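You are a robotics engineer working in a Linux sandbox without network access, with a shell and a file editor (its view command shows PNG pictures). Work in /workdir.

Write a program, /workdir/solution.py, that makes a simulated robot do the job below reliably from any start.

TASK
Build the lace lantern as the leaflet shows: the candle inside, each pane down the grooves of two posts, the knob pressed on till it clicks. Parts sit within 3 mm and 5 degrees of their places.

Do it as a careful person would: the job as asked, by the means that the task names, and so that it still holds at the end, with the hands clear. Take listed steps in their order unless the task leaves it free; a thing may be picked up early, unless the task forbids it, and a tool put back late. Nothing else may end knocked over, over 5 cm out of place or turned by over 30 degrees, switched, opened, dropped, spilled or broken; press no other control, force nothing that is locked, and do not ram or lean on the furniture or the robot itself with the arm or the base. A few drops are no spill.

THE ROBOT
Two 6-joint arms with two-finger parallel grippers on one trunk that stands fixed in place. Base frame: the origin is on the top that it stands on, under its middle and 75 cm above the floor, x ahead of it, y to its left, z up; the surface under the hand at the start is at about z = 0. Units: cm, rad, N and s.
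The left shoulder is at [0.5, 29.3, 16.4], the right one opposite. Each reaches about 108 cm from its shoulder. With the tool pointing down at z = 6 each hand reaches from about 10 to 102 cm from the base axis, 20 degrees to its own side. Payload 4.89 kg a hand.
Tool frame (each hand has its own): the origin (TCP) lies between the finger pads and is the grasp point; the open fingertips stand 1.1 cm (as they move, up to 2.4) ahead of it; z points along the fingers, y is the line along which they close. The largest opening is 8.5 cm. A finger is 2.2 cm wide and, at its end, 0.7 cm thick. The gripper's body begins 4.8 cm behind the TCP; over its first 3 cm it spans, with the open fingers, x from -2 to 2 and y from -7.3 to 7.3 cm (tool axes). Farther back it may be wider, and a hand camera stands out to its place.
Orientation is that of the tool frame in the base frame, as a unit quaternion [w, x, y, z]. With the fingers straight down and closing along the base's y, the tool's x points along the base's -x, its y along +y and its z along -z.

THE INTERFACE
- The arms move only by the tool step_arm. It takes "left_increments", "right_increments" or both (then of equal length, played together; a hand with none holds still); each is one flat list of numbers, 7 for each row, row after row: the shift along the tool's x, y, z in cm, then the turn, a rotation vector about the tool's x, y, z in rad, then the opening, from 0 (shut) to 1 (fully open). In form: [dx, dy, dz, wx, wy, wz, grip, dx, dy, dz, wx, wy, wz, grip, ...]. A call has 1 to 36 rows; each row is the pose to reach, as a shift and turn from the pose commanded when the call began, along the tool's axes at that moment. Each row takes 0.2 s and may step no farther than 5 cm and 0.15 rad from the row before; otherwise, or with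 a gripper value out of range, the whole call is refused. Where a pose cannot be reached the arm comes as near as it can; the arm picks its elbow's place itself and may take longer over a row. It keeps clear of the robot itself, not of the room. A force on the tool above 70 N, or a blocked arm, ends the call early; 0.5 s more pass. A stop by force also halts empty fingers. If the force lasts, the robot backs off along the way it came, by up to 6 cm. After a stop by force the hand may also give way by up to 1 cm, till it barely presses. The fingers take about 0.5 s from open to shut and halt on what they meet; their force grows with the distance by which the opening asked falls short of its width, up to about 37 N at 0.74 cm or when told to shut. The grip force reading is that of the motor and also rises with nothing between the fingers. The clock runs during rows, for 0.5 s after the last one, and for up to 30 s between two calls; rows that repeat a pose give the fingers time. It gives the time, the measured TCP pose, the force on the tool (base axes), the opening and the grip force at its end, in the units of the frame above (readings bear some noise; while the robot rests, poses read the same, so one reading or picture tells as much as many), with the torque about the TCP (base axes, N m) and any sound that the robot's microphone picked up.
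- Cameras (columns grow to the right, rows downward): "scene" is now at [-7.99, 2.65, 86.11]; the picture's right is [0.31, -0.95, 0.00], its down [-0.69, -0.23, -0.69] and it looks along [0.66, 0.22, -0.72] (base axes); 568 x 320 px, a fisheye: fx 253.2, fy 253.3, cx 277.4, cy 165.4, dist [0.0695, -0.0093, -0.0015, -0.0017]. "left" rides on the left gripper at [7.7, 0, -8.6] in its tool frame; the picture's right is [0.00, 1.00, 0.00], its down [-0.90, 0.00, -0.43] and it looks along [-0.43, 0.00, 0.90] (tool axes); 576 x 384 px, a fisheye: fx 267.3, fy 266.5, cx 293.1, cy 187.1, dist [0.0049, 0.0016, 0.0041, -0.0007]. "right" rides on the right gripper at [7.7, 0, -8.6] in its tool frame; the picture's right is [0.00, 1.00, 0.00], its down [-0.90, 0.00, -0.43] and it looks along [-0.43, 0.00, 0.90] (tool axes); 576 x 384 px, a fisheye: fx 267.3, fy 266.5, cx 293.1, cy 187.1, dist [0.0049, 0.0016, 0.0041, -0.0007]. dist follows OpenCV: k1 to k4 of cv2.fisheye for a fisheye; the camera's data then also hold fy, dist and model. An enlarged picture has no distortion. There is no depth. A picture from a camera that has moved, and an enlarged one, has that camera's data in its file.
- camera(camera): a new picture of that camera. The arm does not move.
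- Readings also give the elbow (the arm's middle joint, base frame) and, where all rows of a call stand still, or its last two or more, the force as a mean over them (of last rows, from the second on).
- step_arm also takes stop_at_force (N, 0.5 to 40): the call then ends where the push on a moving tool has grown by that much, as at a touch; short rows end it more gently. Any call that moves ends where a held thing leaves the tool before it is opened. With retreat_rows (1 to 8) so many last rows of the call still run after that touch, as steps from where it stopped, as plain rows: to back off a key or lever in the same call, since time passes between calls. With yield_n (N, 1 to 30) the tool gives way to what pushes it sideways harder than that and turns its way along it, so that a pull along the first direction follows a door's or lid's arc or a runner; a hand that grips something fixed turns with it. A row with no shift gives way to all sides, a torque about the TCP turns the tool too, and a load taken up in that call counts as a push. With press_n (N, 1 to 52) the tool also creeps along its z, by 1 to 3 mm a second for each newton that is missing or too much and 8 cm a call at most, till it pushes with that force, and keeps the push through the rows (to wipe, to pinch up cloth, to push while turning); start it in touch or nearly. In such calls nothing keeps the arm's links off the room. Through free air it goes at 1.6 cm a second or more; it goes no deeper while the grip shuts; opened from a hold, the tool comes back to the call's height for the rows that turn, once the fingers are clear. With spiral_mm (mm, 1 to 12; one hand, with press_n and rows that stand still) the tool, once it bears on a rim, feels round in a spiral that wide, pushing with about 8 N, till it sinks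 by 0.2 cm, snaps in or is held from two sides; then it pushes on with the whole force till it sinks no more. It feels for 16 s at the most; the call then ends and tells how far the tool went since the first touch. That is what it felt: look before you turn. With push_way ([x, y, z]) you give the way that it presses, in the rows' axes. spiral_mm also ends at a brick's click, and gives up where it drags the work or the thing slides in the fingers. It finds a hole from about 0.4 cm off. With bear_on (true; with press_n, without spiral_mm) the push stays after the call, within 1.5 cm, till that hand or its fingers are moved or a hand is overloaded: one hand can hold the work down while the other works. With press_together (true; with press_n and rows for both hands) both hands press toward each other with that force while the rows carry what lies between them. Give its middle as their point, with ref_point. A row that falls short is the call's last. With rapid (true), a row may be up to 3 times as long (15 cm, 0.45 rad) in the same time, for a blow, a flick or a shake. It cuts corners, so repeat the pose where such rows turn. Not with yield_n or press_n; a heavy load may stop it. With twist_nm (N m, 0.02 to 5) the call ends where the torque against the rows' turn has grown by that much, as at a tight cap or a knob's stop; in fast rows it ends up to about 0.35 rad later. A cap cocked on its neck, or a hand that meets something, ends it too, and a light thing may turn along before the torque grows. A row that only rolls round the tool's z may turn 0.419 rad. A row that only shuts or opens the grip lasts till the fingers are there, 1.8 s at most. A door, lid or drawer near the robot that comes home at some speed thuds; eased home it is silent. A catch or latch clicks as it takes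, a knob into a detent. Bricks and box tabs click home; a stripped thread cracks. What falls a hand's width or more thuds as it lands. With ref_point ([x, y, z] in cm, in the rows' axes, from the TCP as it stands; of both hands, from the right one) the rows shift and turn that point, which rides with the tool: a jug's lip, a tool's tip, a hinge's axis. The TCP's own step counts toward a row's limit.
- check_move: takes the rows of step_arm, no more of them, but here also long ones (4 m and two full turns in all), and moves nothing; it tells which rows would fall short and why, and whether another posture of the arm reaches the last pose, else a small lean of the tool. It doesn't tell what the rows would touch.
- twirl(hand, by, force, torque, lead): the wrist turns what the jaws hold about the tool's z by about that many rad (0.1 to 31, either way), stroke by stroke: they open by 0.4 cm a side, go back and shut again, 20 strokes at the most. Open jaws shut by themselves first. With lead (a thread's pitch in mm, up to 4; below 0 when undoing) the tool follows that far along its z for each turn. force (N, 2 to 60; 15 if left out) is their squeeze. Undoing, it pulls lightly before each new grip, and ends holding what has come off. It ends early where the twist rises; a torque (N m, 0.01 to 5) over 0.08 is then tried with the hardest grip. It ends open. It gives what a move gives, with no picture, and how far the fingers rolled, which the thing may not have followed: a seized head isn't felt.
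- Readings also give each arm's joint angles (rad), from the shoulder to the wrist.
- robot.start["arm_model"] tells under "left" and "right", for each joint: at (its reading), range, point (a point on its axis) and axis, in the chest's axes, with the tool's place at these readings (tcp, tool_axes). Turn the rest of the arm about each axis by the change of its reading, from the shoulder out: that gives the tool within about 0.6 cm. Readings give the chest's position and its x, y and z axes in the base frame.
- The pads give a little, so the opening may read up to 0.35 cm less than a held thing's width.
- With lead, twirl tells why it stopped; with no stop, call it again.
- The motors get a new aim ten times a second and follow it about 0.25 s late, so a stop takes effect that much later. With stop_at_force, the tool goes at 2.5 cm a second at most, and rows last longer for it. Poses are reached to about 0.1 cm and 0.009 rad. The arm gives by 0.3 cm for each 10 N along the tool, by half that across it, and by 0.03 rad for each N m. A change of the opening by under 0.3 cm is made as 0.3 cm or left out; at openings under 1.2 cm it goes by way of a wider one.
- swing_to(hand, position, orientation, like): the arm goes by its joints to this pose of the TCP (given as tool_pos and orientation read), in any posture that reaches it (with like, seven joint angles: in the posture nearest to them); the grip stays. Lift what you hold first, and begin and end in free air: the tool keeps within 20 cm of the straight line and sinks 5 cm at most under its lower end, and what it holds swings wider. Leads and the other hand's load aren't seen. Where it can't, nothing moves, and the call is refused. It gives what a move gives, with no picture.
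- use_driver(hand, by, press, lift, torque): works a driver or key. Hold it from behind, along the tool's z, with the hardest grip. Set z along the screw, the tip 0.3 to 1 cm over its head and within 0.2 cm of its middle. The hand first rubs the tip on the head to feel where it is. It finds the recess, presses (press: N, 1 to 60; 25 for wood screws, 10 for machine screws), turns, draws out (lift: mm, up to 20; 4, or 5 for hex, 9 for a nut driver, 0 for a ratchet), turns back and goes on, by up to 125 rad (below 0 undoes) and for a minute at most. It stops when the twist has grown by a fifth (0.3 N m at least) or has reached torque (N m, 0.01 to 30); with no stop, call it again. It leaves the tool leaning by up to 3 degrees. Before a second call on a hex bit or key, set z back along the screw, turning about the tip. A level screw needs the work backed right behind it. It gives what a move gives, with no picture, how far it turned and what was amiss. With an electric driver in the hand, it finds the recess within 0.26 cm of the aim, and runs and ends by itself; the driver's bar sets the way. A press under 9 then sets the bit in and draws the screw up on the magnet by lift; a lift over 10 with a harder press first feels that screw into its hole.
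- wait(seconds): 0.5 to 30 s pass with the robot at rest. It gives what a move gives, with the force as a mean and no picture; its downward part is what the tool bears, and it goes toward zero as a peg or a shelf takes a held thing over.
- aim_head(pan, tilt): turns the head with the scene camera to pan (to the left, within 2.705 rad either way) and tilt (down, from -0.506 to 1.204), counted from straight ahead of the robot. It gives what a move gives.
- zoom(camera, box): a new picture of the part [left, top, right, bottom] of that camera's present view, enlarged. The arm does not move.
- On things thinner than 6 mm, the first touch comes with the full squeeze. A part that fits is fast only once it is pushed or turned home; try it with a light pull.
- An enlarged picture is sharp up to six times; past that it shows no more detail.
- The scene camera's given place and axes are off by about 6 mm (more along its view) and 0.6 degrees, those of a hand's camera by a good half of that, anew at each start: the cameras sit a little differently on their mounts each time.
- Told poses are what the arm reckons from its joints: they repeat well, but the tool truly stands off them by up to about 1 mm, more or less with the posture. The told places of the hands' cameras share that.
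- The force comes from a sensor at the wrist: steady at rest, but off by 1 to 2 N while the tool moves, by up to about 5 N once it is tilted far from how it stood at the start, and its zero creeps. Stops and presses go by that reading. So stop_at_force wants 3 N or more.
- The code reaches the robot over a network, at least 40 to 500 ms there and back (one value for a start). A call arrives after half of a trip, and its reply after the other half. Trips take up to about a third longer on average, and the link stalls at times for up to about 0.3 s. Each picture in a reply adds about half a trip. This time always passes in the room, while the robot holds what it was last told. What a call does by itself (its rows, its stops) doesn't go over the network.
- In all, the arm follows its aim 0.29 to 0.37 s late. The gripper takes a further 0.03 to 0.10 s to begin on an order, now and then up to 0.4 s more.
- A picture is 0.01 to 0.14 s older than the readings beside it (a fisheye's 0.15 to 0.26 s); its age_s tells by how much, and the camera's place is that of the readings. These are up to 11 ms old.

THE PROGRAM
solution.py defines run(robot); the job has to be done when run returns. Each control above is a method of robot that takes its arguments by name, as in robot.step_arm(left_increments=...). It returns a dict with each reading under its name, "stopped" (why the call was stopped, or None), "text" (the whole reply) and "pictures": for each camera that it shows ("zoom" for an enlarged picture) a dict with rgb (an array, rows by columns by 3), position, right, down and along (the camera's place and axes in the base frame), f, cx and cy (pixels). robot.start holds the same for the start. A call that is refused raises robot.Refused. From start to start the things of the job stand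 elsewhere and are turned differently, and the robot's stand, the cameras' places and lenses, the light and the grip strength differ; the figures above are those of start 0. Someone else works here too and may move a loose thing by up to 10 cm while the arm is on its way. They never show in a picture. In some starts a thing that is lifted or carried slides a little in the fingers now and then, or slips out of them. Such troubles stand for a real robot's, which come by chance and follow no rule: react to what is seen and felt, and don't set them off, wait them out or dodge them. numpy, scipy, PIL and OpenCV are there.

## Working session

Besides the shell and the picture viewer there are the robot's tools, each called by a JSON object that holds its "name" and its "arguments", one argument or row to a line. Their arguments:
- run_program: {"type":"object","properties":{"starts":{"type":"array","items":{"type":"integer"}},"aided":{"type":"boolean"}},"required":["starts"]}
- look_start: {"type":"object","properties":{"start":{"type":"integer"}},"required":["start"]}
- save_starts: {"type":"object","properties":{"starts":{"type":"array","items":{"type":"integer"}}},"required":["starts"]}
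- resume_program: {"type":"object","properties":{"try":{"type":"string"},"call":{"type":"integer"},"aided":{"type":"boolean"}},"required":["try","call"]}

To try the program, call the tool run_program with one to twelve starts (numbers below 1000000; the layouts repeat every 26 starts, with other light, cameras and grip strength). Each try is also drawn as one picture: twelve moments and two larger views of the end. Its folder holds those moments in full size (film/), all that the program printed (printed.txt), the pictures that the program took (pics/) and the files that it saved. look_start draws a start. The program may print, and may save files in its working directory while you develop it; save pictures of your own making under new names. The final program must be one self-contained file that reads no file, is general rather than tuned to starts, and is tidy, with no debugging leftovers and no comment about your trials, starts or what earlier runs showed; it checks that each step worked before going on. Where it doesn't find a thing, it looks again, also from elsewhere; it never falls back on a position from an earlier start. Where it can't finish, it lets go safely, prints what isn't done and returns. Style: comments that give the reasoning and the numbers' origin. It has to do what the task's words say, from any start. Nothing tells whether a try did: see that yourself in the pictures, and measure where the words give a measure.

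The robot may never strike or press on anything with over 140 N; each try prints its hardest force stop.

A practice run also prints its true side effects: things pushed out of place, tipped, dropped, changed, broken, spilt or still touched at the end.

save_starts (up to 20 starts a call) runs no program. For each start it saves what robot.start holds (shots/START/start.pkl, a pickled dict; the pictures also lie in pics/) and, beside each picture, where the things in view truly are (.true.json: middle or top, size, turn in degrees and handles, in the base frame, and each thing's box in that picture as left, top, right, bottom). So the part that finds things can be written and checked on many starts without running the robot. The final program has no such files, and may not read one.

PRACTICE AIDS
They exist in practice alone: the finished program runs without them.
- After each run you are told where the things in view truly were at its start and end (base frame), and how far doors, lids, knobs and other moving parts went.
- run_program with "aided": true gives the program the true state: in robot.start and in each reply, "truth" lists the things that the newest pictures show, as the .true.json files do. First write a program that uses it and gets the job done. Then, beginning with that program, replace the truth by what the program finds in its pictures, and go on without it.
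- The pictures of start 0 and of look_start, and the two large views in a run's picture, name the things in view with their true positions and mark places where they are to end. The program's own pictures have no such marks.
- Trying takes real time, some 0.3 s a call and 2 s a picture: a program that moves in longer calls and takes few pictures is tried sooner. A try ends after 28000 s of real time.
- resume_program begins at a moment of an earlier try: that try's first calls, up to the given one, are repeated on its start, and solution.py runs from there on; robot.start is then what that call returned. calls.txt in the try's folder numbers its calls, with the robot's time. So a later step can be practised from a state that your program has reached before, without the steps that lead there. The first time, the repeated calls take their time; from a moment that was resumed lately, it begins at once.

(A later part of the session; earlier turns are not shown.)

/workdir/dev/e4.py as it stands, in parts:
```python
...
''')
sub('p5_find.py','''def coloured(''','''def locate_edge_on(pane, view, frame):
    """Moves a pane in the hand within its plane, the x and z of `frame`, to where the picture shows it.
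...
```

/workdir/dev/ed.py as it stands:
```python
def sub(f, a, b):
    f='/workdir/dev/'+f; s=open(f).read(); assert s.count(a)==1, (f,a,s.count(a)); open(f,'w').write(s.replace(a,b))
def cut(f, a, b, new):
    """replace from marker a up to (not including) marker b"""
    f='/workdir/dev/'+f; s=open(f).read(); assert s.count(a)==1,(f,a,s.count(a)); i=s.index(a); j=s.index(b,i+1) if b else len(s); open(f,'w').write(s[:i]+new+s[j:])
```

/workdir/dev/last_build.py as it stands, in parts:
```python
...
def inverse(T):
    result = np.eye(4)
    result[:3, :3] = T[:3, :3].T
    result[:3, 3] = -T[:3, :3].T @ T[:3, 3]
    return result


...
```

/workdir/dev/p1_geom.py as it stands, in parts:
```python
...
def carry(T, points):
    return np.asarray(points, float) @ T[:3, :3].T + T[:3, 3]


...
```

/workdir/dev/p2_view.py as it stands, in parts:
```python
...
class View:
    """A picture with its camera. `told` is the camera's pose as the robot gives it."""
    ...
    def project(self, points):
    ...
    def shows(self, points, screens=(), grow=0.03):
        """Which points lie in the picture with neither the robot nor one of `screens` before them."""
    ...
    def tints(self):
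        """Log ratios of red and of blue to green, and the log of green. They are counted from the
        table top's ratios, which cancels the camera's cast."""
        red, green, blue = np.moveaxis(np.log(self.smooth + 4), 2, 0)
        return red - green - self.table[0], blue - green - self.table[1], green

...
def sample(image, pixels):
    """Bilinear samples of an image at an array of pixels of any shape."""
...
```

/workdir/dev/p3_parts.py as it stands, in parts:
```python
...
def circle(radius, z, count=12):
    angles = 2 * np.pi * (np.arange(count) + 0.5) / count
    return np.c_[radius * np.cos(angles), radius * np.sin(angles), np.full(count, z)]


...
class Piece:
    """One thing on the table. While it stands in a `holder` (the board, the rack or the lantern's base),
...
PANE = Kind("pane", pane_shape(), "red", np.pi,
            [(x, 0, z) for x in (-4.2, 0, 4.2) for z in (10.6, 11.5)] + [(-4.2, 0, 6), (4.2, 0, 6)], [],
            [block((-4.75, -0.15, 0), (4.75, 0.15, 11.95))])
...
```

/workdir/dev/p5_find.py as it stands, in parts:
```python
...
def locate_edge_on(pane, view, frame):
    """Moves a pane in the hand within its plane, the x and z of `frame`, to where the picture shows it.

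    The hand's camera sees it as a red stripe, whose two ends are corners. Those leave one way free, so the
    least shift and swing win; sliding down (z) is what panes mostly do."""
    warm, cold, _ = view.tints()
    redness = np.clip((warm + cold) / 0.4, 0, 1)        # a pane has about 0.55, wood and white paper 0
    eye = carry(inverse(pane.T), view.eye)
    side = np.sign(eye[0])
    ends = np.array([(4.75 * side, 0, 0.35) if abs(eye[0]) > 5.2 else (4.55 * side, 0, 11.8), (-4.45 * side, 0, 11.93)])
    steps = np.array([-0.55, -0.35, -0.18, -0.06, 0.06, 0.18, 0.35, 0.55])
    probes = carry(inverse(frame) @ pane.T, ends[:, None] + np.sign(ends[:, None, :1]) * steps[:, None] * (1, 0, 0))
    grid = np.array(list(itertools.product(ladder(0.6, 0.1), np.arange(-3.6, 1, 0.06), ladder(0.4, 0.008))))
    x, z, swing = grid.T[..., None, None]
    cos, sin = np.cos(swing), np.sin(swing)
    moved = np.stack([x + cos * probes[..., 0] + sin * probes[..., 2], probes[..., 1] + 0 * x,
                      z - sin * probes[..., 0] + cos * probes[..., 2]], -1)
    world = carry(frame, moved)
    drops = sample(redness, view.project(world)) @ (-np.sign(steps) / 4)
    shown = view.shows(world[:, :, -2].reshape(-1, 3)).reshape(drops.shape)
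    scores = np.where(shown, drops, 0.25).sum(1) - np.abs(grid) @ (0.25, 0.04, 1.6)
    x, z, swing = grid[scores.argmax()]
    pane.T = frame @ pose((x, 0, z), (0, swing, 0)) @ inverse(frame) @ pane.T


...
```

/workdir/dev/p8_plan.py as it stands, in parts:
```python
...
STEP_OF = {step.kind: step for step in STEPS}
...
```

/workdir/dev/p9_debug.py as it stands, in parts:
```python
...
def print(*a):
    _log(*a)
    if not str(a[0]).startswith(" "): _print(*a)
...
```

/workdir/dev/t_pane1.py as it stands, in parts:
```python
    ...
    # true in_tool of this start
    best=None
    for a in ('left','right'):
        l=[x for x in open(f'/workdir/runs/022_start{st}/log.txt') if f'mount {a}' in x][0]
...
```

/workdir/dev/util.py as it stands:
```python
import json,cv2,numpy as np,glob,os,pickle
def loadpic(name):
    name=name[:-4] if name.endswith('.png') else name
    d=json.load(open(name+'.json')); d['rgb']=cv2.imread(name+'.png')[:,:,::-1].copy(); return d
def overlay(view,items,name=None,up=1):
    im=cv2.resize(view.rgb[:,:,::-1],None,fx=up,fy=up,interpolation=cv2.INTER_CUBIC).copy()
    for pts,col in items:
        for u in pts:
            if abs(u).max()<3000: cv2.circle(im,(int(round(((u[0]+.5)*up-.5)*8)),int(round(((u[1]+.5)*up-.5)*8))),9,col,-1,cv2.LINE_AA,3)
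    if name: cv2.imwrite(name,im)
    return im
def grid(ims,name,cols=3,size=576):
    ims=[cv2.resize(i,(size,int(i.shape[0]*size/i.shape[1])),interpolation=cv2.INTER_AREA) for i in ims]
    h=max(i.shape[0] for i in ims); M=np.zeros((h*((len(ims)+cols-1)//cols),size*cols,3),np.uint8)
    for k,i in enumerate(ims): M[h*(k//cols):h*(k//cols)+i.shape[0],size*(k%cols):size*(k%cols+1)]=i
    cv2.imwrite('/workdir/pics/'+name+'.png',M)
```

```bash
cd /workdir/dev; cat lib.py; cat t_pane0.py; cat truth.py; ls ../runs | tail -14
```

```text
import os
for _p in ('p1_geom','p2_view','p3_parts','p4_reach','p5_find','p6_arm','p7_room','p8_plan','p8_job'):
    if os.path.exists(f'/workdir/dev/{_p}.py'): exec(compile(open(f'/workdir/dev/{_p}.py').read(),_p,'exec'))
from truth import things,start
from util import *
import time
np.set_printoptions(precision=3,suppress=True,linewidth=170)
NAMES={'lantern base':BASE,'candle cup':CUP,'flameless candle':CANDLE,'corner post':POST,'lace pane':PANE,'top frame':FRAME,'lantern roof':ROOF,'roof knob':KNOB,'leaflet':LEAFLET,'pane rack':RACK,'post board':BOARD}
def true_pieces(T):
    P=[Piece(NAMES[t['name']],level(*t['centre'][:2],t['foot_top_z'][0],np.radians(t['yaw']))) for t in T if t['name'] in NAMES]
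    for h,k in ((RACK,PANE),(BOARD,POST)):
        parts=[p for p in P if p.kind is k]
        if not any(p.kind is h for p in P): P.append(Piece(h,level(*np.mean([p.T[:2,3] for p in parts],0),0,yaw_of(parts[0].T))))
        H=[q for q in P if q.kind is h][0]
        for p in parts: p.holder=H; p.place=inverse(H.T)@p.T
    return P
from lib import *
import re,pickle
data=[]
for d in sorted(glob.glob('/workdir/runs/022_start*')):
    L=open(d+'/log.txt').read().split('\n'); mounts={}
    for l in L:
        m=re.search(r'mount (\w+) \[(.*?)\] \[(.*?)\]',l)
        if m: mounts[m[1]]=pose(np.array(m[2].split(),float),np.array(m[3].split(),float)/1000)
    for i,l in enumerate(L):
        m=re.search(r'deliver pane (\w+) to base.*yaw (\S+) tilt (\S+)\]',l)
        if not m or float(m[3])>1 or 'STATE' in L[i-1]: continue
        arm=m[1]; w=View(loadpic(f'{d}/pics/000_{arm}'))
        S=pickle.load(open(f'/workdir/shots/0/start.pkl','rb'))
        nxt=[x for x in L[i+1:i+12] if 'panex1' in x and 'low_up' in x]
        pr=[x for x in L[i+1:i+8] if 'touched' in x]
        for x in nxt[:1]:
            c=int(x.split()[1][1:]); k=int(x.split()[3][1:]); pic=loadpic(sorted(f for f in glob.glob(d+'/pics/*.png') if '/000_' not in f)[k-1])
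            R=fingers_down((0,0,0),np.radians(float(m[2]))+np.pi)
            # the start tool orientation is straight down, heading 0
            v=View(pic,mounts[arm]); T=R.copy(); T[:3,3]=v.told[:3,3]-R[:3,:3]@(7.7,0,-8.6)
            head=Camera.__new__(Camera); v.table=table_colour(w)
            data.append(dict(name=f'{d[-2:]}c{c}',pic=pic,mount=mounts[arm],T=T,table=v.table,proud=float(pr[0].split()[5]) if pr else np.nan))
pickle.dump(data,open('panes.pkl','wb'))
g=STEP_OF[PANE].grasps[0]; hold=inverse(g.T)
strips=[]
for r in data:
    v=View(r['pic'],r['mount']); P=r['T']@hold
    phi=np.radians(np.linspace(-75,5,700)); lat=np.linspace(-0.035,0.035,36)
    eye=carry(inverse(r['T']),v.eye)
    # rays hit the plane y=0 at about the rim's range
    rng=13
    pts=np.stack([eye[0]+rng*np.sin(phi)[:,None]+0*lat,0*phi[:,None]+rng*lat,eye[2]+rng*np.cos(phi)[:,None]+0*lat],-1)
    im=sample(v.rgb.astype(np.float32),v.project(carry(r['T'],pts))).clip(0,255).astype(np.uint8)[::-1,:,::-1].copy()
    im=np.pad(im,((30,0),(0,4),(0,0)))
    for x,z in ((4.75,.35),(4.75,11.6),(4.4,11.95),(-4.4,11.95),(-4.75,.35),(-4.75,11.6)):
        c=carry(hold,(x,0,z))-eye; a=np.degrees(np.arctan2(c[0],c[2])); row=int(30+(5-a)/80*699)
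        if carry(hold,(x,0,z))[0]>0 or z>11.9 : cv2.line(im,(0,row),(6,row),(0,255,0),1)
    cv2.putText(im,r['name'][:2],(0,10),0,0.35,(255,255,255)); cv2.putText(im,f"{r['proud']:.2f}",(0,24),0,0.35,(255,255,255))
    strips.append(im)
cv2.imwrite('/workdir/pics/m1.png',np.hstack(strips)); print(len(data))
import json,glob,pickle,numpy as np
def things(s):
    out=[]
    for f in sorted(glob.glob(f'/workdir/shots/{s}/pics/*.true.json')):
        for t in json.load(open(f))['things']:
            if not any(t['name']==o['name'] and np.allclose(t['centre'],o['centre'],atol=.3) for o in out): out.append(t)
    return out
def start(s): return pickle.load(open(f'/workdir/shots/{s}/start.pkl','rb'))
if __name__=='__main__':
    import collections
    names=collections.Counter()
    for s in range(26):
        T=things(s); c=collections.Counter(t['name'] for t in T); names.update(c)
        miss=[n for n,k in (('lantern base',1),('candle cup',1),('flameless candle',1),('corner post',4),('lace pane',4),('top frame',1),('lantern roof',1),('roof knob',1),('leaflet',1),('pane rack',1)) if c[n]!=k]
        r=[t for t in T if t['name']=='pane rack']; off=[]
        if r:
            a=np.radians(r[0]['yaw']); R=np.array([[np.cos(a),np.sin(a)],[-np.sin(a),np.cos(a)]])
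            off=sorted([tuple(np.round(R@(np.array(t['centre'][:2])-r[0]['centre'][:2]),1)[::-1].tolist()) for t in T if t['name']=='lace pane'])
        S=start(s)
        print(s,miss,off,S['left_joint angles'][0],S['right_joint angles'][0],S['left_joint angles'][4:6],S['right_joint angles'][4:6],S['arm_model']['left']['point'][0],S['chest position'])
    print(names)
020_start9
021_start9
022_start13
022_start14
022_start15
022_start17
022_start18
022_start19
022_start20
022_start21
022_start22
022_start23
022_start24
022_start6
```

```bash
cd /workdir/dev; python3 - <<'E'
s=open('t_pane1.py').read()
s=s.replace("    best=None\n","    best='left'\n")
open('t_pane1.py','w').write(s)
E
python3 t_pane1.py
```

```text
14c162 0.04 [ 7.6 -0.  -8.6] [-0.  0.] 0.0 bottom -0.0 | 0.74 [ 0.04 -0.01  0.01] -0.001 bottom 0.04 0.3
14c184 0.01 [ 7.6 -0.  -8.6] [ 0.2  -0.12] 0.0 bottom 0.2 | 0.67 [ 0.17 -0.03 -0.07] -0.003 bottom 0.19 0.2
14c206 0.04 [ 7.6 -0.  -8.6] [ 0.   -0.06] 0.0 bottom 0.0 | 0.66 [ 0.01  0.05 -0.06] -0.002 bottom 0.03 0.2
14c228 0.04 [ 7.6 -0.  -8.6] [-0.1  0. ] -0.016 bottom 0.06 | 0.7 [-0.08  0.01 -0.  ] -0.015 bottom 0.08 0.2
15c169 0.29 [ 7.8  0.  -8.6] [-0.1  0. ] 0.008 bottom -0.18 | 0.64 [-0.13  0.04 -0.02] 0.004 bottom -0.17 0.2
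15c192 0.11 [ 7.8  0.  -8.6] [-0.1  -0.48] 0.0 bottom -0.1 | 0.6 [-0.12  0.02 -0.45] -0.001 bottom -0.1 0.2
15c214 0.09 [ 7.8  0.  -8.6] [-0.   -0.06] 0.0 bottom -0.0 | 0.66 [-0.02  0.06 -0.05] 0.002 bottom -0.04 0.2
15c236 0.66 [ 7.8  0.  -8.6] [-0.   -0.12] 0.016 bottom -0.16 | 0.68 [ 0.01 -0.01 -0.1 ] 0.016 bottom -0.15 0.2
17c160 0.02 [ 7.6  0.  -8.7] [-0.   -0.06] -0.008 bottom 0.08 | 0.6 [ 0.02  0.06 -0.07] -0.006 bottom 0.08 0.2
17c182 -0.0 [ 7.6  0.  -8.7] [-0.   -0.06] -0.008 bottom 0.08 | 0.61 [ 0.02  0.   -0.06] -0.003 bottom 0.05 0.2
17c204 0.0 [ 7.6  0.  -8.7] [-0.  0.] 0.0 bottom -0.0 | 0.69 [ 0.03 -0.01 -0.01] -0.001 bottom 0.05 0.2
17c226 -0.0 [ 7.6  0.  -8.7] [0. 0.] 0.0 bottom 0.0 | 0.68 [-0.01 -0.01 -0.01] -0.002 bottom 0.01 0.2
18c182 0.02 [ 7.7  0.1 -8.7] [-0.   0.9] 0.0 bottom -0.0 | 0.56 [0.02 0.06 0.86] 0.0 bottom 0.02 0.2
18c204 0.02 [ 7.7  0.1 -8.7] [ 0.1  -0.24] 0.0 bottom 0.1 | 0.62 [ 0.13  0.03 -0.21] 0.005 bottom 0.07 0.2
18c226 nan [ 7.7  0.1 -8.7] [-0.1  -0.12] 0.0 bottom -0.1 | 0.6 [-0.1   0.06 -0.04] -0.0 bottom -0.09 0.2
19c178 0.01 [ 7.6 -0.  -8.7] [-0.   -0.06] 0.0 bottom 0.0 | 0.64 [-0.02 -0.01 -0.04] 0.004 bottom -0.06 0.2
19c211 0.0 [ 7.6 -0.  -8.7] [ 0.   -0.12] -0.0 bottom 0.0 | 0.66 [ 0.05  0.03 -0.13] 0.004 bottom 0.01 0.2
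19c281 0.02 [ 7.6 -0.  -8.7] [0. 0.] -0.008 bottom 0.08 | 0.59 [ 0.02 -0.01 -0.04] -0.009 bottom 0.11 0.2
19c314 -0.0 [ 7.6 -0.  -8.7] [-0.   -0.06] -0.032 bottom 0.32 | 0.6 [-0.    0.05 -0.06] -0.03 bottom 0.3 0.2
20c158 0.05 [ 7.6  0.  -8.6] [0.1 0. ] 0.0 bottom 0.1 | 0.73 [0.07 0.06 0.01] -0.002 bottom 0.08 0.2
20c180 0.04 [ 7.6  0.  -8.6] [0. 0.] -0.008 bottom 0.08 | 0.69 [ 0.02 -0.05 -0.02] -0.007 bottom 0.09 0.2
22c192 nan [ 7.6  0.  -8.6] [ 0.1  -1.56] 0.0 bottom 0.1 | 0.64 [ 0.09 -0.06 -1.58] -0.002 bottom 0.11 0.2
22c217 0.01 [ 7.6  0.  -8.6] [0.1 0. ] -0.0 bottom 0.1 | 0.66 [ 0.1   0.03 -0.01] -0.002 bottom 0.12 0.2
22c239 -0.02 [ 7.6  0.  -8.6] [-0.  0.] -0.0 bottom -0.0 | 0.71 [ 0.09  0.01 -0.06] 0.002 bottom 0.06 0.2
22c261 0.0 [ 7.6  0.  -8.6] [-0.   -0.66] -0.0 bottom -0.0 | 0.6 [-0.01 -0.05 -0.66] -0.002 bottom 0.01 0.2
23c162 0.04 [ 7.7  0.  -8.6] [-0.1  -0.06] -0.0 bottom -0.1 | 0.73 [-0.09  0.   -0.07] 0.001 bottom -0.1 0.2
23c184 0.0 [ 7.7  0.  -8.6] [0. 0.] 0.0 bottom 0.0 | 0.71 [ 0.03  0.04 -0.  ] 0.002 bottom 0.01 0.2
23c206 -0.02 [ 7.7  0.  -8.6] [ 0.   -0.12] 0.008 bottom -0.08 | 0.72 [-0.01 -0.06 -0.11] 0.007 bottom -0.08 0.2
23c228 0.01 [ 7.7  0.  -8.6] [-0.   -0.06] 0.0 bottom -0.0 | 0.74 [ 0.02  0.01 -0.05] 0.003 bottom -0.01 0.2
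24c169 -0.02 [ 7.6  0.  -8.7] [-0.   -0.18] -0.008 bottom 0.08 | 0.57 [ 0.01 -0.05 -0.18] -0.006 bottom 0.08 0.2
24c191 0.0 [ 7.6  0.  -8.7] [-0.1  -0.18] -0.032 bottom 0.22 | 0.62 [-0.09 -0.01 -0.18] -0.035 bottom 0.26 0.2
24c213 -0.02 [ 7.6  0.  -8.7] [-0.    0.54] -0.008 bottom 0.08 | 0.61 [0.01 0.03 0.51] -0.009 bottom 0.1 0.2
24c235 -0.02 [ 7.6  0.  -8.7] [-0.   0.9] -0.008 bottom 0.08 | 0.52 [0.03 0.   0.87] -0.006 bottom 0.09 0.2
t6c231 nan [ 7.7  0.1 -8.6] [ 0.1 -0.6] -0.008 bottom 0.18 | 0.61 [ 0.09 -0.08 -0.58] -0.003 bottom 0.13 0.2
```

```bash
cd /workdir/dev; cat > t_pane2.py <<'E'
from lib import *
import pickle
data=pickle.load(open('panes.pkl','rb'))
g=STEP_OF[PANE].grasps[0]; hold=inverse(g.T)
ims=[]
for r in data:
    if r['name'] not in ('18c182','24c213','24c235','14c162','22c192','19c314'): continue
    v=View(r['pic'],r['mount']); v.table=r['table']
    T=r['T']; p=Piece(PANE,T@hold)
    im=v.rgb[:,:,::-1].copy()
    for x,z in ((4.75,.35),(4.75,11.6),(4.4,11.95),(-4.4,11.95),(-4.75,.35),(-4.75,11.6)):
        u=v.project(carry(p.T,(x,0,z)))
        cv2.circle(im,(int(u[0])+25,int(u[1])),3,(0,255,0),-1)
    cv2.putText(im,r['name'],(5,15),0,0.5,(255,255,255))
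    ims.append(cv2.resize(im,(int(im.shape[1]*600/im.shape[0]),600)))
cv2.imwrite('/workdir/pics/m1.png',np.hstack([i[:,max(i.shape[1]//2-140,0):i.shape[1]//2+140] for i in ims]))
E
python3 t_pane2.py
```

```text
(no output)
```

View /workdir/pics/m1.png

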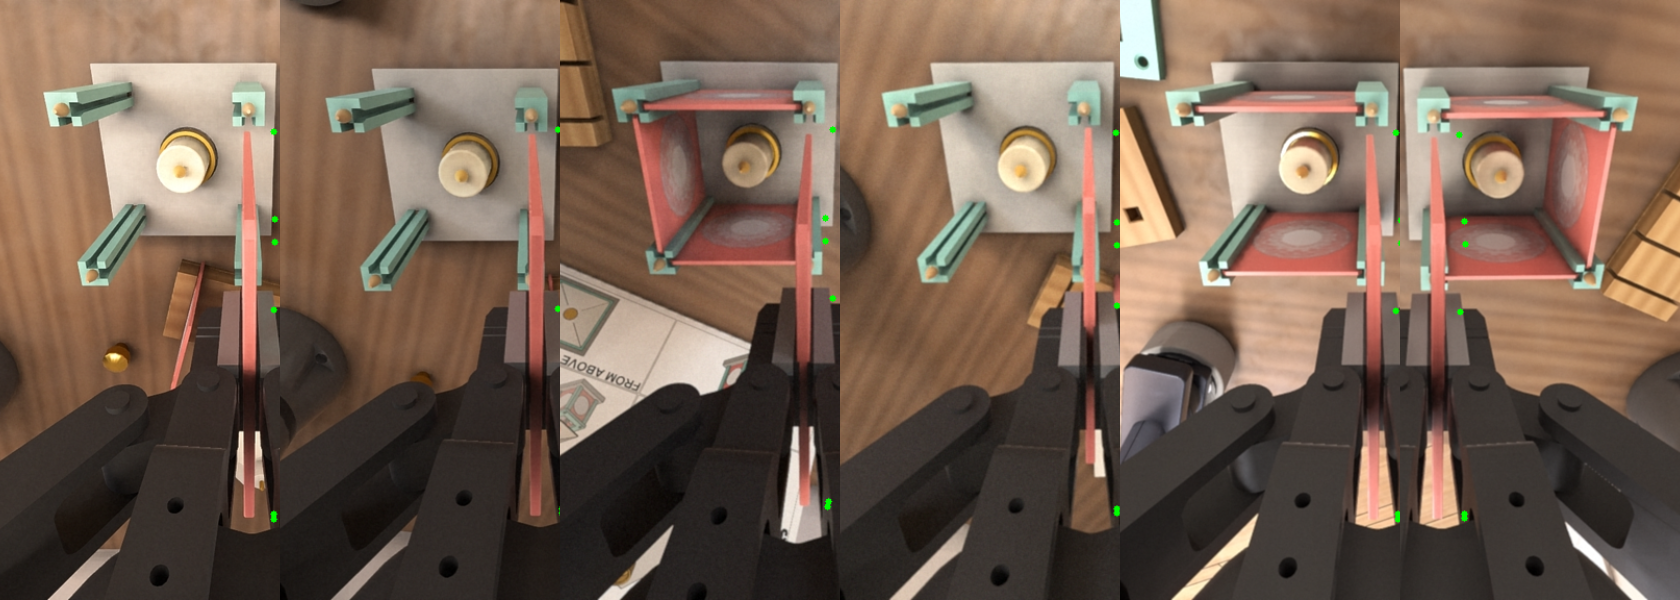

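```bash
cd /workdir/dev; cat > t_pane2.py <<'E'
from lib import *
import pickle
np.set_printoptions(precision=2)
data=pickle.load(open('panes.pkl','rb'))
g=STEP_OF[PANE].grasps[0]; hold=inverse(g.T)
ims=[]
for r in data:
    if r['name'] not in ('18c182','24c213','24c235','14c162','20c158','19c314'): continue
    v=View(r['pic'],r['mount']); v.table=r['table']
    T=r['T']; p=Piece(PANE,T@hold)
    warm,cold,gr=v.tints()
    eye=carry(inverse(p.T),v.eye); side=np.sign(eye[0])
    pts=np.array([(-side*x,0,11.93) for x in np.arange(2.5,6.6,0.3)])
    u=v.project(carry(p.T,pts))
    print(r['name'],r['table'],'\n',sample(warm+cold,u),'\n',sample(warm,u),'\n',sample(cold,u))
E
python3 t_pane2.py
```

```text
14c162 [ 0.31 -0.29] 
 [ 0.51  0.5   0.49  0.49  0.49  0.49  0.38  0.   -0.    0.06  0.02 -0.01 -0.06  0.02] 
 [ 0.32  0.32  0.32  0.32  0.32  0.32  0.24  0.01  0.01 -0.05 -0.15 -0.16 -0.17 -0.14] 
 [ 0.19  0.18  0.17  0.17  0.17  0.17  0.14 -0.01 -0.01  0.11  0.17  0.15  0.12  0.16]
18c182 [ 0.31 -0.29] 
 [ 0.49  0.48  0.52  0.52  0.49  0.5   0.49  0.15 -0.    0.05  0.04  0.03  0.04  0.06] 
 [ 0.34  0.33  0.34  0.34  0.32  0.33  0.32  0.12  0.   -0.1  -0.11 -0.1  -0.1  -0.1 ] 
 [ 0.15  0.16  0.18  0.18  0.17  0.17  0.17  0.02 -0.01  0.14  0.16  0.13  0.14  0.16]
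19c314 [ 0.3  -0.27] 
 [ 0.45  0.42  0.43  0.45  0.42  0.38  0.25 -0.    0.01  0.02  0.02  0.02  0.01 -0.04] 
 [ 0.27  0.27  0.28  0.29  0.27  0.24  0.07 -0.23 -0.22 -0.22 -0.21 -0.21 -0.22 -0.16] 
 [0.18 0.15 0.15 0.15 0.14 0.14 0.18 0.23 0.23 0.23 0.23 0.23 0.23 0.12]
20c158 [ 0.31 -0.26] 
 [ 0.49  0.48  0.47  0.47  0.47  0.48  0.45  0.01 -0.03  0.   -0.    0.   -0.01  0.02] 
 [ 0.32  0.32  0.32  0.32  0.32  0.32  0.3   0.01 -0.01 -0.01 -0.2  -0.19 -0.21 -0.15] 
 [ 0.17  0.16  0.15  0.15  0.15  0.15  0.15 -0.   -0.02  0.01  0.19  0.2   0.19  0.18]
24c213 [ 0.3  -0.28] 
 [ 0.39  0.39  0.38  0.37  0.33  0.33  0.31 -0.05 -0.04 -0.01  0.    0.   -0.    0.02] 
 [ 0.19  0.19  0.18  0.16  0.13  0.12  0.1  -0.08 -0.09 -0.21 -0.19 -0.19 -0.2  -0.19] 
 [0.2  0.2  0.2  0.21 0.21 0.21 0.2  0.03 0.05 0.2  0.2  0.2  0.2  0.21]
24c235 [ 0.3  -0.28] 
 [ 0.39  0.38  0.37  0.36  0.34  0.33  0.3  -0.05 -0.04  0.02  0.01  0.03 -0.   -0.  ] 
 [ 0.2   0.19  0.18  0.15  0.13  0.12  0.1  -0.1  -0.11 -0.18 -0.2  -0.19 -0.21 -0.22] 
 [0.19 0.2  0.2  0.21 0.21 0.21 0.2  0.05 0.07 0.21 0.21 0.22 0.21 0.21]
```

```bash
cd /workdir/dev; python3 - <<'E'
from ed import *
sub('p5_find.py',"view.shows(world[:, :, -2].reshape(-1, 3))","view.shows(world[:, :, 3].reshape(-1, 3))")
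E
python3 t_pane1.py | cut -c1-14,31-
```

```text
14c162 0.04 [ -0.  0.] -0.008 bottom 0.08 | 0.74 [ 0.04 -0.01  0.01] -0.002 bottom 0.06 0.3
14c184 0.01 [ -0.  0.] -0.016 bottom 0.16 | 0.64 [ 0.03 -0.03 -0.03] -0.017 bottom 0.2 0.2
14c206 0.04 [  0.   -0.06] 0.0 bottom 0.0 | 0.66 [ 0.01  0.05 -0.06] -0.002 bottom 0.03 0.2
14c228 0.04 [ -0.1  0. ] -0.016 bottom 0.06 | 0.7 [-0.08  0.01 -0.  ] -0.015 bottom 0.08 0.2
15c169 0.29 [ -0.1  0. ] 0.008 bottom -0.18 | 0.64 [-0.13  0.04 -0.02] 0.004 bottom -0.17 0.2
15c192 0.11 [ -0.1  -0.48] 0.0 bottom -0.1 | 0.6 [-0.12  0.02 -0.45] -0.001 bottom -0.1 0.2
15c214 0.09 [ -0.   -0.06] 0.0 bottom -0.0 | 0.66 [-0.02  0.06 -0.05] 0.002 bottom -0.04 0.2
15c236 0.66 [ -0.   -0.12] 0.016 bottom -0.16 | 0.68 [ 0.01 -0.01 -0.1 ] 0.016 bottom -0.15 0.2
17c160 0.02 [ -0.   -0.06] -0.008 bottom 0.08 | 0.6 [ 0.02  0.06 -0.07] -0.006 bottom 0.08 0.2
17c182 -0.0 [ -0.   -0.06] -0.008 bottom 0.08 | 0.61 [ 0.02  0.   -0.06] -0.003 bottom 0.05 0.2
17c204 0.0 [ 70.  0.] 0.0 bottom -0.0 | 0.69 [ 0.03 -0.01 -0.01] -0.001 bottom 0.05 0.2
17c226 -0.0 [ 0. 0.] 0.0 bottom 0.0 | 0.68 [-0.01 -0.01 -0.01] -0.002 bottom 0.01 0.3
18c182 0.02 [ -0.    0.06] -0.008 bottom 0.08 | 0.63 [0.05 0.07 0.08] -0.009 bottom 0.13 0.2
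18c204 0.02 [ -0.  0.] 0.0 bottom -0.0 | 0.66 [ 0.07  0.02 -0.03] 0.002 bottom 0.04 0.2
18c226 nan [ 70.1  -0.06] 0.0 bottom -0.1 | 0.6 [-0.1   0.06 -0.04] -0.0 bottom -0.1 0.2
19c178 0.01 [ -0.   -0.06] 0.0 bottom 0.0 | 0.64 [-0.02 -0.01 -0.04] 0.004 bottom -0.06 0.2
19c211 0.0 [ 70.   -0.12] -0.0 bottom 0.0 | 0.66 [ 0.05  0.03 -0.13] 0.004 bottom 0.01 0.2
19c281 0.02 [ 0. 0.] -0.008 bottom 0.08 | 0.59 [ 0.02 -0.01 -0.04] -0.009 bottom 0.11 0.2
19c314 -0.0 [ -0.   -0.06] -0.032 bottom 0.32 | 0.6 [-0.    0.05 -0.06] -0.03 bottom 0.3 0.2
20c158 0.05 [ 0.1 0. ] 0.0 bottom 0.1 | 0.73 [0.07 0.06 0.01] -0.002 bottom 0.08 0.2
20c180 0.04 [ 0. 0.] -0.008 bottom 0.08 | 0.69 [ 0.02 -0.05 -0.02] -0.007 bottom 0.09 0.2
22c192 nan [ 70.1  -1.56] 0.0 bottom 0.1 | 0.64 [ 0.09 -0.06 -1.58] -0.002 bottom 0.11 0.2
22c217 0.01 [ 0.1 0. ] -0.0 bottom 0.1 | 0.66 [ 0.1   0.03 -0.01] -0.002 bottom 0.12 0.3
22c239 -0.02 [[-0.  0.] -0.0 bottom -0.0 | 0.71 [ 0.09  0.01 -0.06] 0.002 bottom 0.06 0.2
22c261 0.0 [ 70.   -0.66] -0.0 bottom -0.0 | 0.6 [-0.01 -0.05 -0.66] -0.002 bottom 0.01 0.2
23c162 0.04 [ -0.1  -0.06] -0.0 bottom -0.1 | 0.73 [-0.09  0.   -0.07] 0.001 bottom -0.1 0.2
23c184 0.0 [ 7. 0.] 0.0 bottom 0.0 | 0.71 [ 0.03  0.04 -0.  ] 0.002 bottom 0.01 0.2
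23c206 -0.02 [[ 0.   -0.12] 0.008 bottom -0.08 | 0.72 [-0.01 -0.06 -0.11] 0.007 bottom -0.08 0.2
23c228 0.01 [ -0.   -0.06] 0.0 bottom -0.0 | 0.74 [ 0.02  0.01 -0.05] 0.003 bottom -0.01 0.2
24c169 -0.02 [[-0.  0.] -0.008 bottom 0.08 | 0.62 [-0.01 -0.07  0.01] -0.006 bottom 0.05 0.2
24c191 0.0 [ 7.1 0. ] -0.008 bottom 0.18 | 0.67 [ 0.14 -0.02  0.01] -0.007 bottom 0.21 0.2
24c213 -0.02 [[-0.    0.06] -0.016 bottom 0.16 | 0.59 [0.02 0.04 0.06] -0.016 bottom 0.18 0.2
24c235 -0.02 [[0.2 0. ] 0.0 bottom 0.2 | 0.62 [ 0.19  0.02 -0.01] -0.003 bottom 0.22 0.2
t6c231 nan [ 70.1 -0.6] -0.008 bottom 0.18 | 0.61 [ 0.09 -0.08 -0.58] -0.003 bottom 0.13 0.2
```

```bash
cd /workdir/runs; cat 022_*/log.txt | grep -E "touched|confirm" | python3 -c "
import sys,collections,re
P=collections.defaultdict(list);C=collections.defaultdict(list)
for l in sys.stdin:
    w=l.split()
    if w[2]=='touched': P[w[3]].append(float(w[5]))
    else: C[w[3]].append(float(w[5]))
for k in P: print(k,'proud',sorted(P[k])[:3],sorted(P[k])[-7:],'confirm',sorted(C[k])[:6],len(C[k]))
"; grep -v -E "faces|locate|anding|stored|low_up" 022_start21/log.txt | tail -22 | cut -c1-170
```

```text
cup proud [-0.09, -0.06, -0.05] [-0.02, -0.01, 0.01, 0.04, 0.04, 0.05, 0.15] confirm [0.57, 0.61, 0.61, 0.64, 0.68, 0.69] 12
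candle proud [-0.16, -0.08, -0.04] [0.01, 0.01, 0.04, 0.04, 0.04, 0.07, 0.07] confirm [0.59, 0.6, 0.61, 0.62, 0.66, 0.7] 11
post proud [-0.07, -0.06, -0.03] [1.3, 1.33, 1.33, 1.5, 1.51, 1.52, 1.63] confirm [0.62, 0.62, 0.63, 0.63, 0.63, 0.64] 43
pane proud [-0.02, -0.02, -0.02] [12.37, 12.57, 12.67, 12.7, 12.79, 12.8, 12.88] confirm [0.6, 0.67, 0.68, 0.69, 0.7, 0.71] 32
frame proud [-0.03, -0.0, 0.0] [-0.03, -0.0, 0.0, 0.03, 0.04, 0.08] confirm [0.71, 0.73, 0.74, 0.78, 0.78, 0.8] 6
roof proud [0.0, 0.01, 0.05] [0.01, 0.05, 0.07, 0.09, 0.09, 0.14, 0.84] confirm [0.64, 0.71, 0.71, 0.73, 0.74, 0.74] 7
knob proud [0.06, 0.2, 0.22] [0.06, 0.2, 0.22, 0.28, 0.33, 0.36, 0.39] confirm [0.5, 0.54, 0.59, 0.66, 0.67, 0.67] 7
 218.8 c149 Trying again: the left arm can't make way.
 218.8 c149 STATE post
 218.8 c149 fetch post right [17.07 18.82 12.84 yaw -93.4 tilt 0.0]
 218.8 c149 Trying again: the left arm can't make way.
 218.8 c149 STATE post
 218.8 c149 fetch post right [17.07 18.82 12.84 yaw -93.4 tilt 0.0]
 218.8 c149 Trying again: the left arm can't make way.
 218.8 c149 STATE post
 218.8 c149 fetch post right [17.07 18.82 12.84 yaw -93.4 tilt 0.0]
 218.8 c149 Trying again: the left arm can't make way.
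 218.8 c149 STATE post
 218.8 c149 fetch post right [17.38 18.80 12.93 yaw 176.6 tilt 28.7]
 218.8 c149 Trying again: the left arm can't make way.
 218.8 c149 STATE post
 218.8 c149 fetch post right [17.06 18.67 12.95 yaw -93.5 tilt 14.3]
 218.8 c149 Trying again: the left arm can't make way.
 218.8 c149 STATE post
 218.8 c149 fetch post right [17.07 18.82 12.84 yaw -93.4 tilt 0.0]
 218.8 c149 Trying again: the left arm can't make way.
 218.8 c149 Stopped: the left arm can't make way.
 239.1 c151 Not built in: post, pane, frame, roof, knob.
 239.1 c151 END real 209 cpu 38 pics 59
```

```bash
cd /workdir/runs; grep -E "touched (post|pane)" 022_*/log.txt | awk '$6>1 || $7>1' | sed 's/022_start//; s/log.txt//' | cut -c1-110 | head -30; grep -v -E "faces|locate|anding|stored|low_up" 022_start21/log.txt | grep -B12 -m1 "can't make way" | cut -c1-170
```

```text
14/: 117.5 c84    touched post proud 0.08 aside (0, 0) force [ 0.  -0.9  1.7]
14/: 149.4 c104    touched post proud 0.06 aside (0, 0) force [-0.1 -0.2  1.5]
14/: 181.8 c124    touched post proud 0.06 aside (0, 0) force [-0.3 -0.2  1.5]
14/: 219.2 c146    touched post proud 0.13 aside (0, 0) force [-0.1 -0.5  1.8]
14/: 257.1 c168    touched pane proud 0.04 aside (0, 0) force [ 0.  -0.6  1.4]
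14/: 295.4 c190    touched pane proud 0.01 aside (0, 0) force [ 0.  -0.4  1.6]
14/: 334.7 c212    touched pane proud 0.04 aside (0, 0) force [ 0.5 -0.6  1.7]
14/: 375.3 c234    touched pane proud 0.04 aside (0, 0) force [ 0.3 -0.2  1.7]
15/: 119.2 c91    touched post proud 0.08 aside (0, 0) force [ 0.  -0.6  0.8]
15/: 150.5 c111    touched post proud 0.13 aside (0, 0) force [-0.5 -0.4  1.1]
15/: 181.7 c131    touched post proud 0.06 aside (0, 0) force [-0.6 -0.2  0.6]
15/: 216.0 c153    touched post proud 0.08 aside (0, 0) force [-0.3 -0.1  0.7]
15/: 251.9 c175    touched pane proud 0.29 aside (0, 0) force [2.  1.4 0.9]
15/: 290.2 c198    touched pane proud 0.11 aside (0, 0) force [-0.1 -0.4  0.6]
15/: 326.9 c220    touched pane proud 0.09 aside (0, 0) force [ 0.6 -0.3  0.9]
15/: 364.0 c242    touched pane proud 0.66 aside (0, 0) force [ 0.1 -0.2  0.7]
17/: 121.5 c80    touched post proud 0.06 aside (0, 0) force [-0.6 -0.4  1.4]
17/: 156.8 c100    touched post proud 0.04 aside (0, 0) force [-1.3 -0.7  1.4]
17/: 189.1 c120    touched post proud 0.07 aside (0, 0) force [ 0.  -0.2  1.4]
17/: 232.5 c144    touched post proud 0.07 aside (0, 0) force [-0.7  0.   1.3]
17/: 273.3 c166    touched pane proud 0.02 aside (0, 0) force [-1.  -0.1  1.6]
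17/: 314.0 c188    touched pane proud -0.00 aside (0, 0) force [-1.2  0.2  1.5]
17/: 356.3 c210    touched pane proud 0.00 aside (0, 0) force [-1.  -0.5  2.2]
17/: 398.4 c232    touched pane proud -0.00 aside (0, 0) force [-0.9 -0.9  1.8]
18/: 112.0 c92    touched post proud 0.09 aside (0, 0) force [0.6 0.1 0.5]
18/: 140.5 c112    touched post proud 0.08 aside (0, 0) force [0.7 0.6 1.3]
18/: 170.1 c134    touched post proud 0.06 aside (0, 0) force [0.7 0.1 0.7]
18/: 194.2 c154    touched post proud 1.50 aside (0, 0) force [0.1 0.1 0.6]
18/: 198.7 c158    touched post proud 1.52 aside (0, 0) force [0.1 0.5 0.3]
18/: 203.2 c162    touched post proud 1.51 aside (0.12, 0.12) force [0.5 0.5 1. ]
 152.3 c109 STATE post
 152.3 c109 fetch post left [16.71 12.86 12.82 yaw 176.6 tilt 0.1]
 168.5 c119 deliver post left to base width 1.8 [14.27 0.70 12.79 yaw 137.8 tilt 0.0]
 180.0 c126    touched post proud 0.07 aside (0, 0) force [ 0.3 -0.1  1.6]
 183.9 c129    confirm post fit 0.66 off [-0.04  0.04  0.1 ] turn 0.008
 183.9 c129 STATE post
 183.9 c129 fetch post left [23.10 18.50 12.81 yaw 176.7 tilt 0.0]
 199.7 c139 deliver post left to base width 1.8 [15.02 -14.00 12.79 yaw -132.2 tilt 0.0]
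 214.9 c146    touched post proud 0.06 aside (0, 0) force [-0.1  0.5  1.4]
 218.8 c149    confirm post fit 0.65 off [0.   0.   0.05] turn 0.007
 218.8 c149 STATE post
 218.8 c149 fetch post right [17.07 18.82 12.84 yaw -93.4 tilt 0.0]
 218.8 c149 Trying again: the left arm can't make way.
```

```bash
cd /workdir/runs; grep -E "touched (post|pane)" 022_*/log.txt | python3 -c "
import sys,re
for l in sys.stdin:
    p=float(l.split('proud')[1].split()[0])
    if p>1: print(l.strip()[9:100])
"; grep -A45 "c134 .*touched" 022_start18/log.txt | sed -n 8,34p | cut -c1-190
```

```text
18/log.txt: 194.2 c154    touched post proud 1.50 aside (0, 0) force [0.1 0.1 0.6]
18/log.txt: 198.7 c158    touched post proud 1.52 aside (0, 0) force [0.1 0.5 0.3]
18/log.txt: 203.2 c162    touched post proud 1.51 aside (0.12, 0.12) force [0.5 0.5 1. ]
6/log.txt: 166.9 c133    touched post proud 1.29 aside (0, 0) force [ 0.5  0.1 -0.7]
6/log.txt: 172.1 c137    touched post proud 1.33 aside (0, 0) force [-0.2 -0.2 -0.6]
6/log.txt: 176.8 c141    touched post proud 1.63 aside (0.12, 0.12) force [ 0.5 -0.2  0.7]
6/log.txt: 181.7 c145    touched post proud 1.30 aside (-0.12, -0.12) force [-0.2  0.  -0.7
6/log.txt: 186.8 c149    touched post proud 1.33 aside (0.12, -0.12) force [ 0.5 -0.2 -0.4]
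6/log.txt: 311.8 c238    touched pane proud 12.88 aside (0, 0) force [1.6 0.1 0.1]
6/log.txt: 316.6 c242    touched pane proud 12.80 aside (0, 0) force [1.6 0.2 0.2]
6/log.txt: 321.3 c246    touched pane proud 12.79 aside (0.12, 0.12) force [ 1.7 -0.2  0.2]
6/log.txt: 326.4 c250    touched pane proud 12.57 aside (-0.12, -0.12) force [1.4 0.  0.1]
6/log.txt: 331.6 c254    touched pane proud 12.67 aside (0.12, -0.12) force [ 1.4 -0.2  0.5
6/log.txt: 336.7 c258    touched pane proud 12.70 aside (-0.12, 0.12) force [ 1.8 -0.2  0.2
6/log.txt: 349.2 c266    touched pane proud 12.37 aside (0, 0) force [-0.5 -0.8  0.1]
6/log.txt: 354.6 c270    touched pane proud 12.25 aside (0, 0) force [-0.2 -1.  -0.2]
6/log.txt: 360.3 c274    touched pane proud 12.18 aside (0.12, 0.12) force [-0.3 -0.7  0.8]
6/log.txt: 366.3 c278    touched pane proud 12.00 aside (-0.12, -0.12) force [-0.2 -0.9 -0.
6/log.txt: 372.6 c282    touched pane proud 11.98 aside (0.12, -0.12) force [-0.5 -0.8 -0.2
6/log.txt: 378.7 c286    touched pane proud 11.80 aside (-0.12, 0.12) force [-0.2 -1.2  1.1
6/log.txt: 393.9 c296    touched pane proud 12.01 aside (0, 0) force [1.3 1.2 0.5]
6/log.txt: 399.9 c300    touched pane proud 11.93 aside (0, 0) force [1.  1.1 0.7]
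6/log.txt: 406.1 c304    touched pane proud 11.90 aside (0.12, 0.12) force [1.6 0.8 1.2]
6/log.txt: 412.6 c308    touched pane proud 11.49 aside (-0.12, -0.12) force [1.4 0.9 0.6]
6/log.txt: 421.1 c313    touched pane proud 9.51 aside (0.12, -0.12) force [1.2 3.4 2.4]
6/log.txt: 430.3 c318    touched pane proud 9.26 aside (-0.12, 0.12) force [1.7 3.2 0.7]
6/log.txt: 443.2 c327    touched pane proud 9.37 aside (0, 0) force [1.3 3.3 1.2]
6/log.txt: 452.4 c332    touched pane proud 9.15 aside (0, 0) force [1.3 3.6 1.2]
6/log.txt: 462.1 c337    touched pane proud 8.75 aside (0.12, 0.12) force [1.2 3.2 0.8]
6/log.txt: 471.7 c342    touched pane proud 8.80 aside (-0.12, -0.12) force [1.8 4.1 1.3]
6/log.txt: 481.2 c347    touched pane proud 9.20 aside (0.12, -0.12) force [1.6 3.6 2.2]
 176.6 c140   faces [0.73, 0.64, 0.56, 0.66]
 178.6 c143   stored#57 p49 postx1 fit 0.68 col 0.80 d [ 0.04 -0.01  0.04] [-0. -4. -3.] -> [18.86 16.76 0.80 yaw -66.6 tilt 0.1]
 185.6 c147 deliver post left to base width 1.8 [10.72 -7.81 12.79 yaw 25.1 tilt 0.0]
 188.3 c150   low_up#58 p50 postx1 fit 0.66 col 0.80 d [-0.27 -0.19  0.13] [ -1. -16.  -8.] -> [10.29 -7.83 6.10 yaw -64.6 tilt 0.9]
 188.3 c150   low_up#59 p50 basex6 fit 0.65 col 0.79 d [-0.01 -0.02  0.  ] [ 0.  0. -2.] -> [17.64 -10.34 0.00 yaw 24.9 tilt 0.0]
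 190.6 c152   low_up#60 p51 postx1 fit 0.66 col 0.40 d [ 0.02 -0.04  0.01] [-0. -0.  0.] -> [10.71 -7.82 3.23 yaw -65.2 tilt 0.3]
 190.6 c152   low_up#61 p51 basex6 fit 0.65 col 0.79 d [0.06 0.05 0.  ] [ 0.  0. -0.] -> [17.66 -10.27 0.00 yaw 24.9 tilt 0.0]
 194.2 c154    touched post proud 1.50 aside (0, 0) force [0.1 0.1 0.6]
 195.4 c156   low_up#62 p52 postx1 fit 0.64 col 0.28 d [ 0.01  0.   -0.01] [ 1.  2. -0.] -> [10.80 -7.67 3.21 yaw -65.1 tilt 0.3]
 195.4 c156   low_up#63 p52 basex6 fit 0.63 col 0.79 d [-0.01  0.02  0.  ] [ 0.  0. -0.] -> [17.64 -10.26 0.00 yaw 24.9 tilt 0.0]
 198.7 c158    touched post proud 1.52 aside (0, 0) force [0.1 0.5 0.3]
 200.0 c160   low_up#64 p53 postx1 fit 0.65 col 0.40 d [ 0.02 -0.01  0.01] [ 0.  0. -1.] -> [10.80 -7.69 3.16 yaw -65.1 tilt 0.2]
 200.0 c160   low_up#65 p53 basex6 fit 0.65 col 0.79 d [-0.01 -0.05  0.  ] [0. 0. 1.] -> [17.65 -10.31 0.00 yaw 25.0 tilt 0.0]
 203.2 c162    touched post proud 1.51 aside (0.12, 0.12) force [0.5 0.5 1. ]
 204.5 c164   low_up#66 p54 postx1 fit 0.65 col 0.40 d [ 0.01 -0.02 -0.02] [ 1.  2. -0.] -> [10.91 -7.68 3.21 yaw -65.1 tilt 0.2]
 204.5 c164   low_up#67 p54 basex6 fit 0.65 col 0.79 d [0.04 0.03 0.  ] [ 0.  0. -1.] -> [17.67 -10.27 0.00 yaw 24.9 tilt 0.0]
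 209.3 c166    touched post proud -0.01 aside (-0.12, -0.12) force [-0.6  0.9  1.4]
 212.6 c169   locate#68 p55 basex7 fit 0.61 col 0.77 d [-0.08 -0.    0.  ] [0. 0. 3.] -> [17.60 -10.31 0.00 yaw 25.1 tilt 0.0]
 212.6 c169   low_up#69 p55 postx1 fit 0.75 col 0.80 d [0.01 0.   0.14] [ 0.  5. -9.] -> [10.66 -7.80 0.84 yaw -65.4 tilt 0.3]
 212.6 c169    confirm post fit 0.75 off [0.01 0.   0.14] turn 0.010
 212.6 c169 STATE pane
 212.6 c169 fetch pane left [36.09 -19.83 11.05 yaw 118.3 tilt 0.8]
 217.0 c172   anding#70 p56 pane rackx5 fit 0.65 col 0.97 d [-0.13  0.85  0.03] [ 0.  0. 10.] -> [37.39 -19.20 0.03 yaw 118.3 tilt 0.0]
 219.2 c175   stored#71 p57 panex1 fit 0.68 col 0.89 d [ 0.07 -0.03  0.04] [ 0. -0. -2.] -> [35.47 -20.17 0.60 yaw 118.1 tilt 0.1]
 226.1 c179 deliver pane left to base width 0.28 [22.31 -8.10 12.68 yaw 115.1 tilt 0.0]
 229.4 c182   low_up#72 p58 panex1 fit 0.64 col 0.75 d [-0.01 -0.08 -0.02] [-0. -1. -3.] -> [22.30 -8.10 18.82 yaw 115.2 tilt 0.3]
 229.4 c182   low_up#73 p58 basex7 fit 0.65 col 0.76 d [-0.03 -0.08  0.  ] [ 0.  0. -1.] -> [17.61 -10.39 0.00 yaw 25.1 tilt 0.0]
```

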